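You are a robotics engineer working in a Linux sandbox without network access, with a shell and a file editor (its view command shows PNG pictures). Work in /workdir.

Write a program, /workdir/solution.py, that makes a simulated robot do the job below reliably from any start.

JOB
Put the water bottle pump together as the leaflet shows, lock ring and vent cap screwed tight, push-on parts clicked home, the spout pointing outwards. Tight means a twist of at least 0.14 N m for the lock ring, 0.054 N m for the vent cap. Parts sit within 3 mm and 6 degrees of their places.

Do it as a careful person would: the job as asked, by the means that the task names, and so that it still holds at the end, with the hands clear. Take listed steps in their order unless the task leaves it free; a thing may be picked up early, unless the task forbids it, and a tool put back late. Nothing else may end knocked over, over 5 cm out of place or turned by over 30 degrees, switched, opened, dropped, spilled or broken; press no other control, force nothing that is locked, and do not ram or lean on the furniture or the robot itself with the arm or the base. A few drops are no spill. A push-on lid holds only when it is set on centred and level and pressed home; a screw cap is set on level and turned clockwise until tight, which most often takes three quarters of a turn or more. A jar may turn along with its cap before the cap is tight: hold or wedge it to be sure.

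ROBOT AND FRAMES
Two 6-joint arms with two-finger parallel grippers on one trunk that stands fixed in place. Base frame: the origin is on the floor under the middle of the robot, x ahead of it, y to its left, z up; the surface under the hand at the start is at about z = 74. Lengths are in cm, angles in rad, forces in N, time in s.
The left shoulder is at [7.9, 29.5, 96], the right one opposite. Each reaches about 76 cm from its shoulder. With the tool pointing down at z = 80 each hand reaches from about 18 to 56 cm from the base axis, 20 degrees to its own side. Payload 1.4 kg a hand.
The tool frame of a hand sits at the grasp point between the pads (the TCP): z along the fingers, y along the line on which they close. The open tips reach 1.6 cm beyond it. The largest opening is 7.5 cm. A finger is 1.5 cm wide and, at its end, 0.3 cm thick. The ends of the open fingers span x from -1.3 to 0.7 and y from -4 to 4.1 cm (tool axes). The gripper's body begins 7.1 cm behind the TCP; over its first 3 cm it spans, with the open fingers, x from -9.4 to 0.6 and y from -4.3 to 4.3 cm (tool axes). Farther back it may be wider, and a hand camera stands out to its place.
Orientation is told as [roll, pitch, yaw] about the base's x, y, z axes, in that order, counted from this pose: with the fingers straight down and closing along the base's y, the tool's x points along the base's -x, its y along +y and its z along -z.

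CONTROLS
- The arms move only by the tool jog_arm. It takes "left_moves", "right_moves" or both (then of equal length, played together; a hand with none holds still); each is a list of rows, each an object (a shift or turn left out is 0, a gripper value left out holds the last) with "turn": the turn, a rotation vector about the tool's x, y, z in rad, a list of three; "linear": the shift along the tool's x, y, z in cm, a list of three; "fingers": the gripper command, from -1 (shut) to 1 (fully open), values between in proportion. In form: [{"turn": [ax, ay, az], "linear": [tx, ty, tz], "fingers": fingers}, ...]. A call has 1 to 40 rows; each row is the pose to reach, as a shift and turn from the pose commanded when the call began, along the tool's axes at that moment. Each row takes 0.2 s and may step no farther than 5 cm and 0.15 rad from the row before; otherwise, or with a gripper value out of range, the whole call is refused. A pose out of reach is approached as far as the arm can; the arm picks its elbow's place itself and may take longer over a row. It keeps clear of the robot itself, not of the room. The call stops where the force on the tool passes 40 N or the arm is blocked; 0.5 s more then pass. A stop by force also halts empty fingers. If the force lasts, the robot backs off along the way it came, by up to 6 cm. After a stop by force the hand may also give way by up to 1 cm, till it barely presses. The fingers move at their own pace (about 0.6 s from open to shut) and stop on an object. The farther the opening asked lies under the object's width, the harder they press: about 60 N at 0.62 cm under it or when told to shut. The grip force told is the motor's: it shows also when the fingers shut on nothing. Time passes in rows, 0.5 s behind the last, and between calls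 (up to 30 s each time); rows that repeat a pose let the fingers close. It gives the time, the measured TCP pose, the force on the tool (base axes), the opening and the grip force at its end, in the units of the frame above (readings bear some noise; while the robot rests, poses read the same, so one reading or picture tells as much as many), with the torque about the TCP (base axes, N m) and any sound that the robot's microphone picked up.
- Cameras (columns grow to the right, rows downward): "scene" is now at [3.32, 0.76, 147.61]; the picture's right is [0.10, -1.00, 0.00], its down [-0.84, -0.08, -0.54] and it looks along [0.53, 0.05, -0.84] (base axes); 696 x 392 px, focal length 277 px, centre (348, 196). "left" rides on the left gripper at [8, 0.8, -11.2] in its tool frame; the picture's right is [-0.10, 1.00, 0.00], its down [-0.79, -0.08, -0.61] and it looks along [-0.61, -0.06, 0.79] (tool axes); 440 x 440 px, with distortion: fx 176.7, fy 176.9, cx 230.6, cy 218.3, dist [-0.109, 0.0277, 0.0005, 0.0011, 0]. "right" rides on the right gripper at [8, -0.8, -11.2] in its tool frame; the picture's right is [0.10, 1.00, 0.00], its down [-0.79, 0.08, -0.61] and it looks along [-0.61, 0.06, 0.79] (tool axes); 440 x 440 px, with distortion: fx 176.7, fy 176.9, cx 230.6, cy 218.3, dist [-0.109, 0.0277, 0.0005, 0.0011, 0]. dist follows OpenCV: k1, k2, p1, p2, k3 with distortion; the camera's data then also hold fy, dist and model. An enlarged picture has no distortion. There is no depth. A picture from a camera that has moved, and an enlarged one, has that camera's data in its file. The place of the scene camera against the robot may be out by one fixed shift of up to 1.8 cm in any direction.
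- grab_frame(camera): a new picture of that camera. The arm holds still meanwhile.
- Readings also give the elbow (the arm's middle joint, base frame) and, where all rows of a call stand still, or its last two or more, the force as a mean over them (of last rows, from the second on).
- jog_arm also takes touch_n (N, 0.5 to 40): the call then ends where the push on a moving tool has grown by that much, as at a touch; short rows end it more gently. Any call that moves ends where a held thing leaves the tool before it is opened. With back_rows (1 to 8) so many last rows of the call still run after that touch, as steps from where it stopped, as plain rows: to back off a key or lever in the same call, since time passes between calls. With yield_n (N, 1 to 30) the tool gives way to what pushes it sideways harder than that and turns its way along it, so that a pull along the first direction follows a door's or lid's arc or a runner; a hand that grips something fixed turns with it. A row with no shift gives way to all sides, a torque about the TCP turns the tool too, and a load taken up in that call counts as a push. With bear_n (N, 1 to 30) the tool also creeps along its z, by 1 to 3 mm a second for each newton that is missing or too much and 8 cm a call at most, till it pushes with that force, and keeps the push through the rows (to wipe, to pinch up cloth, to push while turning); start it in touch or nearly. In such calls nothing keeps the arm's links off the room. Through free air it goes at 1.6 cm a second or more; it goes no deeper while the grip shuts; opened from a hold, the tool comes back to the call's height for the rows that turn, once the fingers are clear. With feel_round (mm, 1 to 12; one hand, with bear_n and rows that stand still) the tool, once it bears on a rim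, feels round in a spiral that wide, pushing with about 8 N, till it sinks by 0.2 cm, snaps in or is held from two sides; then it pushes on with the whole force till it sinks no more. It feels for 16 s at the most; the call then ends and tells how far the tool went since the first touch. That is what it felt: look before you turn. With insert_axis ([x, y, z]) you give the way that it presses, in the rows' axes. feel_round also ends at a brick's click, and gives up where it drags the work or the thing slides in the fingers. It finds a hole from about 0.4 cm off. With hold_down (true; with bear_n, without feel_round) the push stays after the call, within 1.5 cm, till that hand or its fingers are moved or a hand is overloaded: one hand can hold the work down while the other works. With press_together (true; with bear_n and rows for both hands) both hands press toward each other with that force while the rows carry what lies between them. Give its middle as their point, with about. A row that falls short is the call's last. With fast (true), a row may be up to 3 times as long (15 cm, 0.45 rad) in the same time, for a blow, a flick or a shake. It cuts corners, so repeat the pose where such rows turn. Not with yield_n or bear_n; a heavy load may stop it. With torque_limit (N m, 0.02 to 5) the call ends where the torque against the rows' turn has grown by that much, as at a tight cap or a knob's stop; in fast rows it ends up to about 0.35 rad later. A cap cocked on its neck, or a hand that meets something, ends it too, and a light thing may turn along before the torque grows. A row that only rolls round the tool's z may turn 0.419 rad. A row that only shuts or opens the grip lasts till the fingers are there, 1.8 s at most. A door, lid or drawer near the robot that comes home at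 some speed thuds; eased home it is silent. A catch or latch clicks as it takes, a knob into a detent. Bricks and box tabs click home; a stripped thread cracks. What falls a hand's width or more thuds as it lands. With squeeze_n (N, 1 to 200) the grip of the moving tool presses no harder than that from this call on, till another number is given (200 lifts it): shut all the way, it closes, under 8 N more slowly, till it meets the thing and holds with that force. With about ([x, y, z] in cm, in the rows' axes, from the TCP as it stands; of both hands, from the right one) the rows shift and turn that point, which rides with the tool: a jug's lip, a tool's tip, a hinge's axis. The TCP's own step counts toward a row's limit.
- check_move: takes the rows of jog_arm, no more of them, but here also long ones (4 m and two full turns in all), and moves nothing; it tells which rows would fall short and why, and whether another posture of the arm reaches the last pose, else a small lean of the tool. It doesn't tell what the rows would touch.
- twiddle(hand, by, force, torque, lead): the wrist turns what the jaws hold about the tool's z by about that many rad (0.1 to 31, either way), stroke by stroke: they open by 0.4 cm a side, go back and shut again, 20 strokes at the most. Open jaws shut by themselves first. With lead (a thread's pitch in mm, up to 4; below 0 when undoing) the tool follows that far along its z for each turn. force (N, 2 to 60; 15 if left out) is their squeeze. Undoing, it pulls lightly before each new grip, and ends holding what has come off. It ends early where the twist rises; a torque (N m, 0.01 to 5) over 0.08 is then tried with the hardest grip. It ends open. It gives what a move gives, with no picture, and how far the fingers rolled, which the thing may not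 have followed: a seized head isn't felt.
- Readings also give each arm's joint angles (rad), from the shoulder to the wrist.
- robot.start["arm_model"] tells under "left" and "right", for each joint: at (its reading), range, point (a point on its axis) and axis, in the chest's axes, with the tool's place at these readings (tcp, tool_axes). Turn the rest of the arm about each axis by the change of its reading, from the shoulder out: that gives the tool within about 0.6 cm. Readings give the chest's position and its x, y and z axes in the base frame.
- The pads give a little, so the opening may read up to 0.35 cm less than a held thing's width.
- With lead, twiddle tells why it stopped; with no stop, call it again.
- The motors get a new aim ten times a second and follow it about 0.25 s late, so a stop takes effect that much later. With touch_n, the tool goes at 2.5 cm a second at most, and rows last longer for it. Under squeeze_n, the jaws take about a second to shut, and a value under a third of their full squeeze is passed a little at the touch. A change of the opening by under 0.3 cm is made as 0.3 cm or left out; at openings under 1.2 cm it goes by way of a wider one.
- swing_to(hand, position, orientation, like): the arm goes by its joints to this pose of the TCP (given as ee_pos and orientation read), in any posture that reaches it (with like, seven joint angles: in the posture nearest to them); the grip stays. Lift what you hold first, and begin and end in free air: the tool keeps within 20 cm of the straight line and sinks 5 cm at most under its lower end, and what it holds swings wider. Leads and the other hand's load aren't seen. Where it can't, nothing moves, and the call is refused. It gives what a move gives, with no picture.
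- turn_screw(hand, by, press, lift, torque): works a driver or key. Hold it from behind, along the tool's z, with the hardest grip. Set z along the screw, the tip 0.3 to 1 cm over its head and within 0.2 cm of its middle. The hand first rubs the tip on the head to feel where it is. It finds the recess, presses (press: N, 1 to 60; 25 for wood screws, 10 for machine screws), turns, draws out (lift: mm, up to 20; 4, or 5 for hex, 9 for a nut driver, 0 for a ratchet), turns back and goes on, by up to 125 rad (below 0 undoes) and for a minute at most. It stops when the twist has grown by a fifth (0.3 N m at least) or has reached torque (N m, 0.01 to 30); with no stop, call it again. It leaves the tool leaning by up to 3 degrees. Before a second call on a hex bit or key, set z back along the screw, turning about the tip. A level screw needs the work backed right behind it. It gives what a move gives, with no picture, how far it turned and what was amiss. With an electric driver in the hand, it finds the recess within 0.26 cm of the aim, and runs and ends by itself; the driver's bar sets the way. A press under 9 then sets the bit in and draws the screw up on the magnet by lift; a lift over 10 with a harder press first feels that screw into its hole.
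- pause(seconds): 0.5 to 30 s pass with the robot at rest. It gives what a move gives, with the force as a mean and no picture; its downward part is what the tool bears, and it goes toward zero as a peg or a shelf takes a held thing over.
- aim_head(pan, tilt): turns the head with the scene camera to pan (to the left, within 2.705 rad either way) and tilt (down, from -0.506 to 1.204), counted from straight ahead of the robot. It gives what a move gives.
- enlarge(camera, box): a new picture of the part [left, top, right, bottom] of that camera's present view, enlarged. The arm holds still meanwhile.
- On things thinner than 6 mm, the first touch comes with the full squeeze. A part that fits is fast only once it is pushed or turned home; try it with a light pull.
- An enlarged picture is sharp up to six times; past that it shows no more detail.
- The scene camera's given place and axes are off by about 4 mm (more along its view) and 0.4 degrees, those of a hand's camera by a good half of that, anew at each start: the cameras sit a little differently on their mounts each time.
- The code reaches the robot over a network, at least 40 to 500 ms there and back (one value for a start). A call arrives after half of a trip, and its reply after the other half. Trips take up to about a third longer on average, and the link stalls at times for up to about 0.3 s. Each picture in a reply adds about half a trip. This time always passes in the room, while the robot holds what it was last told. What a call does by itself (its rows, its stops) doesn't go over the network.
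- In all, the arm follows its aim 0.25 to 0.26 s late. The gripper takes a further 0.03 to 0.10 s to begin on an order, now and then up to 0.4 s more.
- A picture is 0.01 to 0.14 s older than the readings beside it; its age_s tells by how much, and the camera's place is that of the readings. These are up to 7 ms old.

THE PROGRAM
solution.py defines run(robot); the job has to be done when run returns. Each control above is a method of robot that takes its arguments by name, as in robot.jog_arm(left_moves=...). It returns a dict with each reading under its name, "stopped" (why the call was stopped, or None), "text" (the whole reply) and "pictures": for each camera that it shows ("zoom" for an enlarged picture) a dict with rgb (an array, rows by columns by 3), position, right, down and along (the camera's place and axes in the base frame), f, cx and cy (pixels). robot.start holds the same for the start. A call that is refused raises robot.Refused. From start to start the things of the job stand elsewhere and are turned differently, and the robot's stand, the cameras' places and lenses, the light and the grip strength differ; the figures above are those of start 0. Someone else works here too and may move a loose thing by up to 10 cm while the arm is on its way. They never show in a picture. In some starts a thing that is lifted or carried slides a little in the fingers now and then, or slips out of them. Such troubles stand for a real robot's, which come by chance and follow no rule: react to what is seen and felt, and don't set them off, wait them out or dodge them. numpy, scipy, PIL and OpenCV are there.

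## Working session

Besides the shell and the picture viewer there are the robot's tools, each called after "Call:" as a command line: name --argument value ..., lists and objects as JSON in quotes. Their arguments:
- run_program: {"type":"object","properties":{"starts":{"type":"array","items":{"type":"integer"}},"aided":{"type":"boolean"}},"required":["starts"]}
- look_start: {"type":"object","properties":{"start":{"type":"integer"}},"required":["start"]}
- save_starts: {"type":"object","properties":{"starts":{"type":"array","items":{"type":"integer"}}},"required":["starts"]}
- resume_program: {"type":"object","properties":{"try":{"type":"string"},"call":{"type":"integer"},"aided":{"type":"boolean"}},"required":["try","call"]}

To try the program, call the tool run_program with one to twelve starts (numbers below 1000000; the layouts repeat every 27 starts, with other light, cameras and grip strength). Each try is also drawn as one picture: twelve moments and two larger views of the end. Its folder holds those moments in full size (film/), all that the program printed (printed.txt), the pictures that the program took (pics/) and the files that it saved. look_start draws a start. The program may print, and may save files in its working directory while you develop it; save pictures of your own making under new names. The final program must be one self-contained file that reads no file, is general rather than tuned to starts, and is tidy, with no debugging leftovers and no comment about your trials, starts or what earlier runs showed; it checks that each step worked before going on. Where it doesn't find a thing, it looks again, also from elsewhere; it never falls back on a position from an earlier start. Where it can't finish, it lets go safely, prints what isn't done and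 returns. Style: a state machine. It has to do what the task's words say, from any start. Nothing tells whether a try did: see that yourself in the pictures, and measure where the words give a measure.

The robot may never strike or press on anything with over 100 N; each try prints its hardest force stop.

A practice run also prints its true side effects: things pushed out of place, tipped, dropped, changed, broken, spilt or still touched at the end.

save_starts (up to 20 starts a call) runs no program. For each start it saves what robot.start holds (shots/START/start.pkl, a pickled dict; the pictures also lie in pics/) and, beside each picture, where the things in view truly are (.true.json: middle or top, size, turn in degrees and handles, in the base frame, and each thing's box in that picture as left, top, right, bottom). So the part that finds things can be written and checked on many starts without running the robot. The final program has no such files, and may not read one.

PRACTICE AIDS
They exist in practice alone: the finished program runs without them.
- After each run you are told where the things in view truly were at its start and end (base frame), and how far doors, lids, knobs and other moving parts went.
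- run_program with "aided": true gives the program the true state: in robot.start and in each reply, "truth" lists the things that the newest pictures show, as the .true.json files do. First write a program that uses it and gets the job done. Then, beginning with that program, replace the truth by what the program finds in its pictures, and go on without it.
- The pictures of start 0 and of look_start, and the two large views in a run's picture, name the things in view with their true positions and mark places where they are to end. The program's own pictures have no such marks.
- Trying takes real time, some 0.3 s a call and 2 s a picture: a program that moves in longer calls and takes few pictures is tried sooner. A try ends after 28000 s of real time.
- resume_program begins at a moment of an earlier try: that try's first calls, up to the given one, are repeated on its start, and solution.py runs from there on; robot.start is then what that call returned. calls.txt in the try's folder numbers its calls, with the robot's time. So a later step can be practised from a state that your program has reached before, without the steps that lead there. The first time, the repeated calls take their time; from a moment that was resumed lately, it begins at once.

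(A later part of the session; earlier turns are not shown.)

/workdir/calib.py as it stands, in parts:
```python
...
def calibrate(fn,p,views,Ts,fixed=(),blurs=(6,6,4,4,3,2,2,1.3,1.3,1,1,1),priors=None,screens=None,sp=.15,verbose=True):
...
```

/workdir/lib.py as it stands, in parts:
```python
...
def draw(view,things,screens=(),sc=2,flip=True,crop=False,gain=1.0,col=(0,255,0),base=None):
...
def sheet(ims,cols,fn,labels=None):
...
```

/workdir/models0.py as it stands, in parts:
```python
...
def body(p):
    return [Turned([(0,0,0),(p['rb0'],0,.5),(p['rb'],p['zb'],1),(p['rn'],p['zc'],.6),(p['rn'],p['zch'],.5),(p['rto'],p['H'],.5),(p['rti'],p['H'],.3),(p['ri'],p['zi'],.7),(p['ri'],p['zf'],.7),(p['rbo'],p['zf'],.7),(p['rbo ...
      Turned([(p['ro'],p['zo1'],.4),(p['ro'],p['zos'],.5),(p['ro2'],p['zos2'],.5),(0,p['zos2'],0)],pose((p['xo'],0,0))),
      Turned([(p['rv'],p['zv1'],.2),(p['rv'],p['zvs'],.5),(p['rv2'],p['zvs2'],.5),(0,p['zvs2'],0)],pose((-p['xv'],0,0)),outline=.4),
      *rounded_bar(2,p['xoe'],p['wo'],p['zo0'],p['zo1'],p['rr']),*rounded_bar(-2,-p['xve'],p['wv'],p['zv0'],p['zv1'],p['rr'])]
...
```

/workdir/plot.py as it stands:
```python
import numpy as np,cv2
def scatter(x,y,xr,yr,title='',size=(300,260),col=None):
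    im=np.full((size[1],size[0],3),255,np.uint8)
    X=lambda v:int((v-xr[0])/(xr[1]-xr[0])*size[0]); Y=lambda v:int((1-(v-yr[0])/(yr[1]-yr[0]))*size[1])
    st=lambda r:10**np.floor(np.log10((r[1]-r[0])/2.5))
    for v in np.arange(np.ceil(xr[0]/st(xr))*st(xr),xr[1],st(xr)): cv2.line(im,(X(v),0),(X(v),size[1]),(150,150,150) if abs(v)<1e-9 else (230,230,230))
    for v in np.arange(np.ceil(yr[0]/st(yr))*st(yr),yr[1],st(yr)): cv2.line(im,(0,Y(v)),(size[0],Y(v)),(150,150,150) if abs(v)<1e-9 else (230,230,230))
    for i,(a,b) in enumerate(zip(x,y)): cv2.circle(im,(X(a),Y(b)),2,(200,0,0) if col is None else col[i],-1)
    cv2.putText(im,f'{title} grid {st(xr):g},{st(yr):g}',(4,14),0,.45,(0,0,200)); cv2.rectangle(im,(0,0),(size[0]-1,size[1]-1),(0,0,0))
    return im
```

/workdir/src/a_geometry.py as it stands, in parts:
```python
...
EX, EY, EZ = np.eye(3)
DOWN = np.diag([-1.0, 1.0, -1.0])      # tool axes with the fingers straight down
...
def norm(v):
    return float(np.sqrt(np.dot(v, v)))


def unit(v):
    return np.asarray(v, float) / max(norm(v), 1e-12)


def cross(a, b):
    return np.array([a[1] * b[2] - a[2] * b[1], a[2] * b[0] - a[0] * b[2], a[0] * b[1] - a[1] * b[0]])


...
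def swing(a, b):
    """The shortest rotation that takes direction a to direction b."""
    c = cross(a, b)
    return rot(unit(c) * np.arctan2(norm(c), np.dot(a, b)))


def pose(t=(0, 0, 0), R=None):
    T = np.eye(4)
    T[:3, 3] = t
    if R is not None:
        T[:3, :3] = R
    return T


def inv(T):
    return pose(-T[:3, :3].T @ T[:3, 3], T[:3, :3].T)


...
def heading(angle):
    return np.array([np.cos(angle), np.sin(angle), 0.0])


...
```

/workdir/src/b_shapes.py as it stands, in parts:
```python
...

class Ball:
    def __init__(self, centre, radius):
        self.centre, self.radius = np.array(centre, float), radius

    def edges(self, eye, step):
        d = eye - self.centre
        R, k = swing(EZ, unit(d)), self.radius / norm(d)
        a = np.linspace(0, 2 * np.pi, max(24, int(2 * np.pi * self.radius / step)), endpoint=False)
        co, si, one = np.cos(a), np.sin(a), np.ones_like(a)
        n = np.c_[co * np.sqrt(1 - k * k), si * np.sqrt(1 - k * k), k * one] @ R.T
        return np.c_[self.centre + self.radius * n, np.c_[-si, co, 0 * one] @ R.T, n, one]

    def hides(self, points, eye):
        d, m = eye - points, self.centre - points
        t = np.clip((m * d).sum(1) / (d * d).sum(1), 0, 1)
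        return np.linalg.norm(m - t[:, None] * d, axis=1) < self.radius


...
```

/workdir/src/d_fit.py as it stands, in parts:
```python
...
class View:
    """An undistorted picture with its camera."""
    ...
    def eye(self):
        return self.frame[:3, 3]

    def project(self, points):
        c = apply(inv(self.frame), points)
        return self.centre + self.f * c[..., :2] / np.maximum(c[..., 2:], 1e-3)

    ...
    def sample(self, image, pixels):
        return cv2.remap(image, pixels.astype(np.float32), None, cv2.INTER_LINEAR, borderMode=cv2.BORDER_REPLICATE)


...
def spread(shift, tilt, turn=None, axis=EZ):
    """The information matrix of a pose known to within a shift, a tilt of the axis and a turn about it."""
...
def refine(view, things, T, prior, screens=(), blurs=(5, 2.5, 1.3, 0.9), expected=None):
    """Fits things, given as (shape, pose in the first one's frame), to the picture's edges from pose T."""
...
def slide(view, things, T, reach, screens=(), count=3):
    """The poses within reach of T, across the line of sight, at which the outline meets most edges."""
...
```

View /workdir/tmp/a.png

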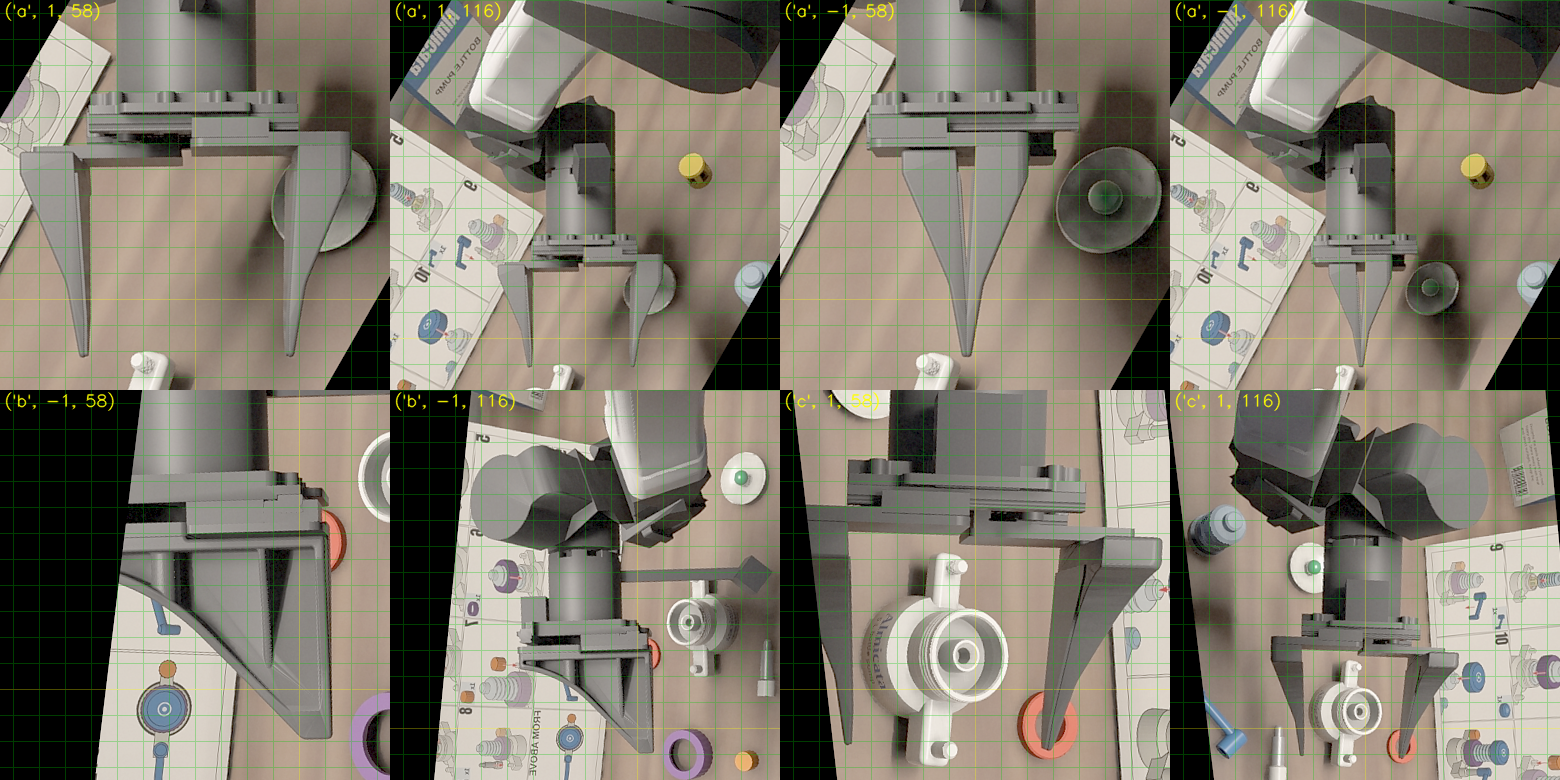

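```bash
cd /workdir; python - <<'E'
s=open('src/b_shapes.py').read()
s=s.replace('''class Ball:''','''class Wire:
    """Edges along a chain of points; it hides nothing."""

    def __init__(self, points):
        self.points = np.array(points, float)

    def edges(self, eye, step):
        rows = []
        for a, b in zip(self.points, self.points[1:]):
            count = max(1, int(norm(b - a) / step))
            s = (np.arange(count)[:, None] + 0.5) / count
            rows.append(np.c_[a + s * (b - a), np.tile(np.r_[unit(b - a), unit(eye - a), 1], (count, 1))])
        return np.vstack(rows)

    def hides(self, points, eye):
        return np.zeros(len(points), bool)


class Ball:''')
open('src/b_shapes.py','w').write(s)
E
cat > cal_fing.py <<'E'
from calib import *
def rd(r,h): return pose(r[h+'_ee_pos'],Rotation.from_euler('xyz',r[h+'_orientation']).as_matrix()@DOWN)
def undist(pic,T,zoom=3.6):
    v=View(pic); F=inv(T)@v.frame; a=unit(np.array([0,0,-.3])-F[:3,3]); R=swing(F[:3,2],a)@F[:3,:3]; f=pic['f']*zoom
    u,w=np.meshgrid(np.arange(440)-219.5,np.arange(440)-219.5); d=np.stack([u/f,w/f,1+0*u],-1)@R.T@F[:3,:3]
    x,y=d[...,0]/d[...,2],d[...,1]/d[...,2]; r2=x*x+y*y; k=pic['dist']; g=1+k[0]*r2+k[1]*r2*r2
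    xd=x*g+2*k[2]*x*y+k[3]*(r2+2*x*x); yd=y*g+k[2]*(r2+2*y*y)+2*k[3]*x*y
    im=cv2.remap(pic['rgb'],(xd*pic['f']+pic['cx']-.5).astype(np.float32),(yd*pic['fy']+pic['cy']-.5).astype(np.float32),cv2.INTER_CUBIC)
    return View(dict(rgb=im,f=f,cx=220,cy=220,position=F[:3,3],right=R[:,0],down=R[:,1],along=R[:,2]))
def fing(p,w=3.75):
    return [Wire([(p['xb'],s*(w+p['i']),p['zb']),(p['xt'],s*w,1.6),(p['x'],s*w,1.6),(p['x'],s*(w+p['t0']),1.6),(p['x1'],s*(w+p['t1']),p['z1']),(p['x1'],s*(w+p['t2']),-3)]) for s in (-1,1)]
if __name__=='__main__':
    V=[]
    for n in range(20):
        st=pickle.load(open(f'shots/{n}/start.pkl','rb'))
        for h in ('left','right'): V.append(undist(st['pictures'][h],rd(st,h)))
    p=dict(xb=-3,i=0,zb=-1,xt=-.45,x=.7,t0=.3,x1=.7,t1=.65,z1=-1,t2=1.5)
    Ts=[max([refine(v,[(fing(p),np.eye(4))],T,spread(.2,.001)) for T in slide(v,[(fing(p),np.eye(4))],np.eye(4),.6)],key=lambda f:f.score).T for v in V]
    sheet([draw(v,[(fing(p),T)],sc=1.5,gain=1.6)[100:500] for v,T in list(zip(V,Ts))[:6]],2,'tmp/a.png')
    print(np.array([T[:3,3] for T in Ts]).mean(0),np.array([T[:3,3] for T in Ts]).std(0))
E
python cal_fing.py
```

```text
[-0.051  0.003 -0.249] [0.167 0.176 0.227]
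```

View /workdir/tmp/a.png

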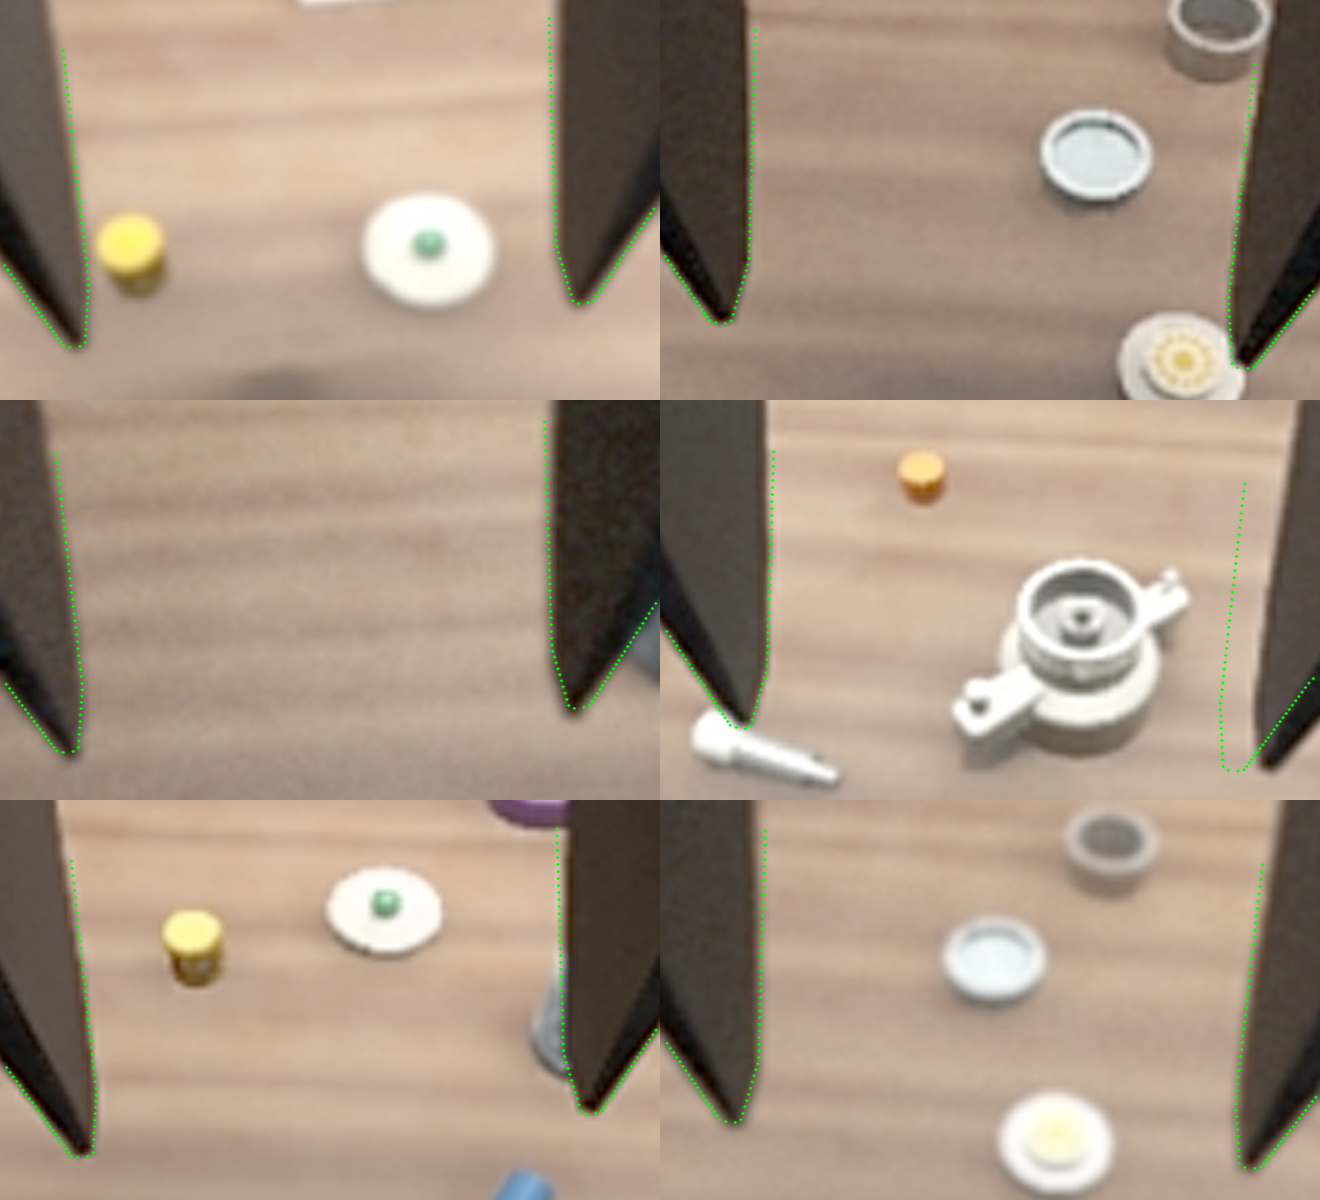

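```bash
cd /workdir; cat > /tmp/a.py <<'E'
from cal_fing import *
V=[]
for n in range(20):
    st=pickle.load(open(f'shots/{n}/start.pkl','rb'))
    for h in ('left','right'): V.append(undist(st['pictures'][h],rd(st,h)))
p=dict(xb=-3,i=0.1,zb=-1,xt=-.45,x=.7,t0=.3,x1=.7,t1=.65,z1=-1,t2=1.5)
def first(v,p):
    th=[(fing(p),np.eye(4))]; a=unit(v.eye)
    return max([refine(v,th,T,spread(.3,.001)) for d in(-.6,0,.6) for T in slide(v,th,pose(a*d),.7,count=1)],key=lambda f:f.score)
Ts=[first(v,p).T for v in V]
for it in range(3):
    p,Ts=calibrate(fing,p,V,Ts,fixed=('x1','zb'),blurs=(3,2,1.5,1.5,1),priors=[spread(.3,.0003)]*40)
    F=[first(v,p) for v in V]; Ts=[f.T for f in F]; t=np.array([T[:3,3] for T in Ts])
    print(t.mean(0),t.std(0),np.sort([f.score for f in F])[[0,1,2,20]])
a=unit(V[0].eye*[1,0,1]); print((t@a).mean(),(t@a).std(),(t@cross(a,EY)).mean(),(t@cross(a,EY)).std())
sheet([draw(v,[(fing(p),T)],sc=1.2,gain=1.6)[80:400] for v,T in list(zip(V,Ts))[:6]],3,'tmp/a.png')
E
python /tmp/a.py
```

```text
score 0.845 {'xb': -2.693, 'i': 0.052, 'zb': -1, 'xt': -0.453, 'x': 0.71, 't0': 0.263, 'x1': 0.7, 't1': 0.741, 'z1': -1.017, 't2': 1.466}
[-0.073 -0.014 -0.227] [0.187 0.166 0.214] [0.606 0.689 0.733 0.86 ]
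score 0.845 {'xb': -2.676, 'i': 0.047, 'zb': -1, 'xt': -0.457, 'x': 0.704, 't0': 0.262, 'x1': 0.7, 't1': 0.737, 'z1': -1.02, 't2': 1.442}
[-0.067 -0.014 -0.226] [0.187 0.166 0.214] [0.606 0.685 0.736 0.857]
score 0.845 {'xb': -2.674, 'i': 0.046, 'zb': -1, 'xt': -0.46, 'x': 0.702, 't0': 0.262, 'x1': 0.7, 't1': 0.736, 'z1': -1.023, 't2': 1.416}
[-0.065 -0.014 -0.226] [0.187 0.166 0.215] [0.605 0.686 0.736 0.859]
0.1458336093842955 0.24422489167296227 -0.1845643794894228 0.1474581308335207
```

View /workdir/tmp/a.png

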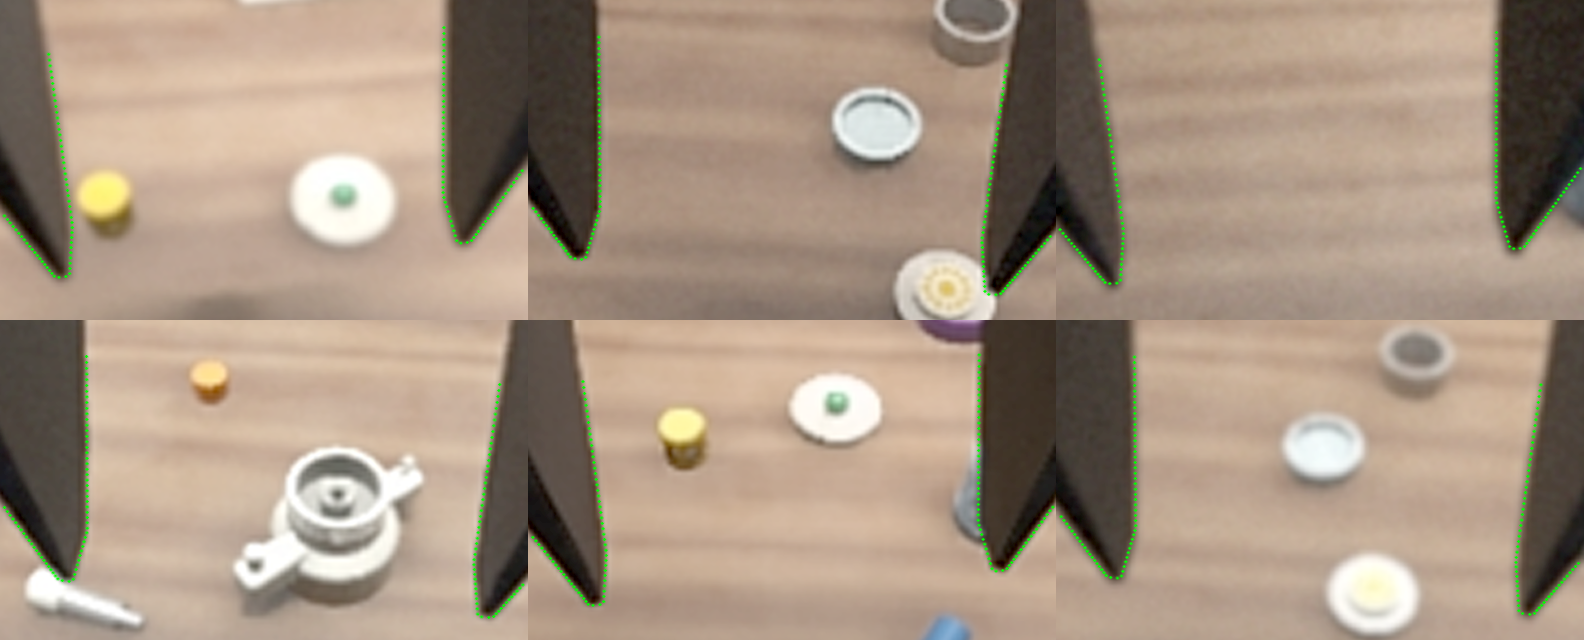

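```bash
cd /workdir; python - <<'E'
import pickle
p,_,_=pickle.load(open('tmp/body.pkl','rb')); print({k:round(v,2) for k,v in p.items()})
E
cat > /tmp/a.py <<'E'
from lib import *
import plot
names=['pump body','seal ring','valve ball','valve cage','bellows','lock ring','vent cap','riser pipe','spout','press top','small dish']
D={k:[] for k in names+['wood','leaflet']}
for n in range(20):
    st=pickle.load(open(f'shots/{n}/start.pkl','rb')); v=View(st['pictures']['scene'])
    th=json.load(open(f'shots/{n}/pics/000_scene.true.json'))['things']
    lg=np.log(cv2.GaussianBlur(v.rgb.astype(np.float32),(0,0),.6)+8); F=np.dstack([lg[...,0]-lg[...,1],lg[...,2]-lg[...,1],lg.max(2)])
    cs=np.array([t['centre'] for t in th if t['name'] in names]); pts=(cs[:,None]+np.array([4.5*heading(a) for a in np.arange(8)*.785])).reshape(-1,3); pts[:,2]=74
    w=v.sample(F,v.project(pts)[None])[0]; w=w[w[:,2]>np.percentile(w[:,2],30)]; wood=np.median(w,0); D['wood'].append(wood)
    for t in th:
        if t['name'] in names and 'box' in t or t['name']=='valve ball':
            u=v.project(np.array(t['centre'])); b=t.get('box',[int(u[0])-4,int(u[1])-4,int(u[0])+5,int(u[1])+5]); x=(F[b[1]:b[3]+1,b[0]:b[2]+1].reshape(-1,3)-wood)
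            x=x[x[:,2]>-.6]
            if len(x)<10: continue
            d=np.hypot(x[:,0],x[:,1])+.5*np.maximum(x[:,2],0)*(t['name'] in('pump body','riser pipe','small dish')); x=x[d>np.percentile(d,90 if t['name'] in('valve ball','riser pipe') else 75)]
            D[t['name']].append(np.median(x,0))
for k,x in D.items():
    if x: x=np.array(x); print('%-11s'%k,len(x),np.median(x,0),np.percentile(x,[10,90],axis=0).T.round(2).tolist())
E
python /tmp/a.py
```

```text
{'rb0': 3.42, 'rb': 3.22, 'zb': 2.57, 'rn': 2.47, 'zc': 3.39, 'zch': 5.68, 'H': 5.79, 'rto': 2.4, 'rti': 2.16, 'ri': 2.09, 'zi': 5.67, 'zf': 3.96, 'rbo': 0.84, 'zbo': 5.39, 'rbi': 0.69, 'rh': 0.44, 'zh': 5.08, 'ro': 0.46, 'zo1': 3.37, 'zos': 4.59, 'ro2': 0.32, 'zos2': 4.8, 'xo': 5.03, 'rv': 0.3, 'zv1': 3.16, 'zvs': 4.28, 'rv2': 0.3, 'zvs2': 4.28, 'xv': 4.84, 'xoe': 5.9, 'wo': 0.88, 'zo0': 1.39, 'rr': 0.3, 'xve': 5.59, 'wv': 0.77, 'zv0': 1.78}
pump body   20 [-0.163  0.111  0.311] [[-0.18, -0.13], [0.08, 0.15], [0.2, 0.43]]
seal ring   18 [ 0.546 -0.052  0.119] [[0.42, 0.62], [-0.07, -0.02], [-0.04, 0.23]]
valve ball  18 [-0.471 -0.075 -0.069] [[-0.68, -0.27], [-0.17, 0.05], [-0.32, 0.2]]
valve cage  15 [-0.018 -0.566  0.134] [[-0.1, 0.02], [-0.74, -0.42], [-0.05, 0.44]]
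bellows     19 [-0.283  0.226 -0.134] [[-0.3, -0.26], [0.2, 0.24], [-0.34, 0.07]]
lock ring   20 [0.11  0.518 0.021] [[0.08, 0.15], [0.46, 0.57], [-0.09, 0.15]]
vent cap    17 [ 0.228 -0.368  0.173] [[0.13, 0.33], [-0.53, -0.26], [-0.22, 0.51]]
riser pipe  17 [-0.172  0.123  0.347] [[-0.2, -0.13], [0.07, 0.18], [0.3, 0.49]]
spout       18 [-0.454  0.424 -0.023] [[-0.51, -0.4], [0.39, 0.46], [-0.29, 0.16]]
press top   18 [-0.623  0.485  0.255] [[-0.72, -0.55], [0.4, 0.51], [0.14, 0.41]]
small dish  18 [-0.169  0.107  0.371] [[-0.2, -0.14], [0.06, 0.16], [0.22, 0.49]]
wood        20 [ 0.175 -0.15   5.118] [[0.12, 0.23], [-0.21, -0.09], [4.94, 5.23]]
```

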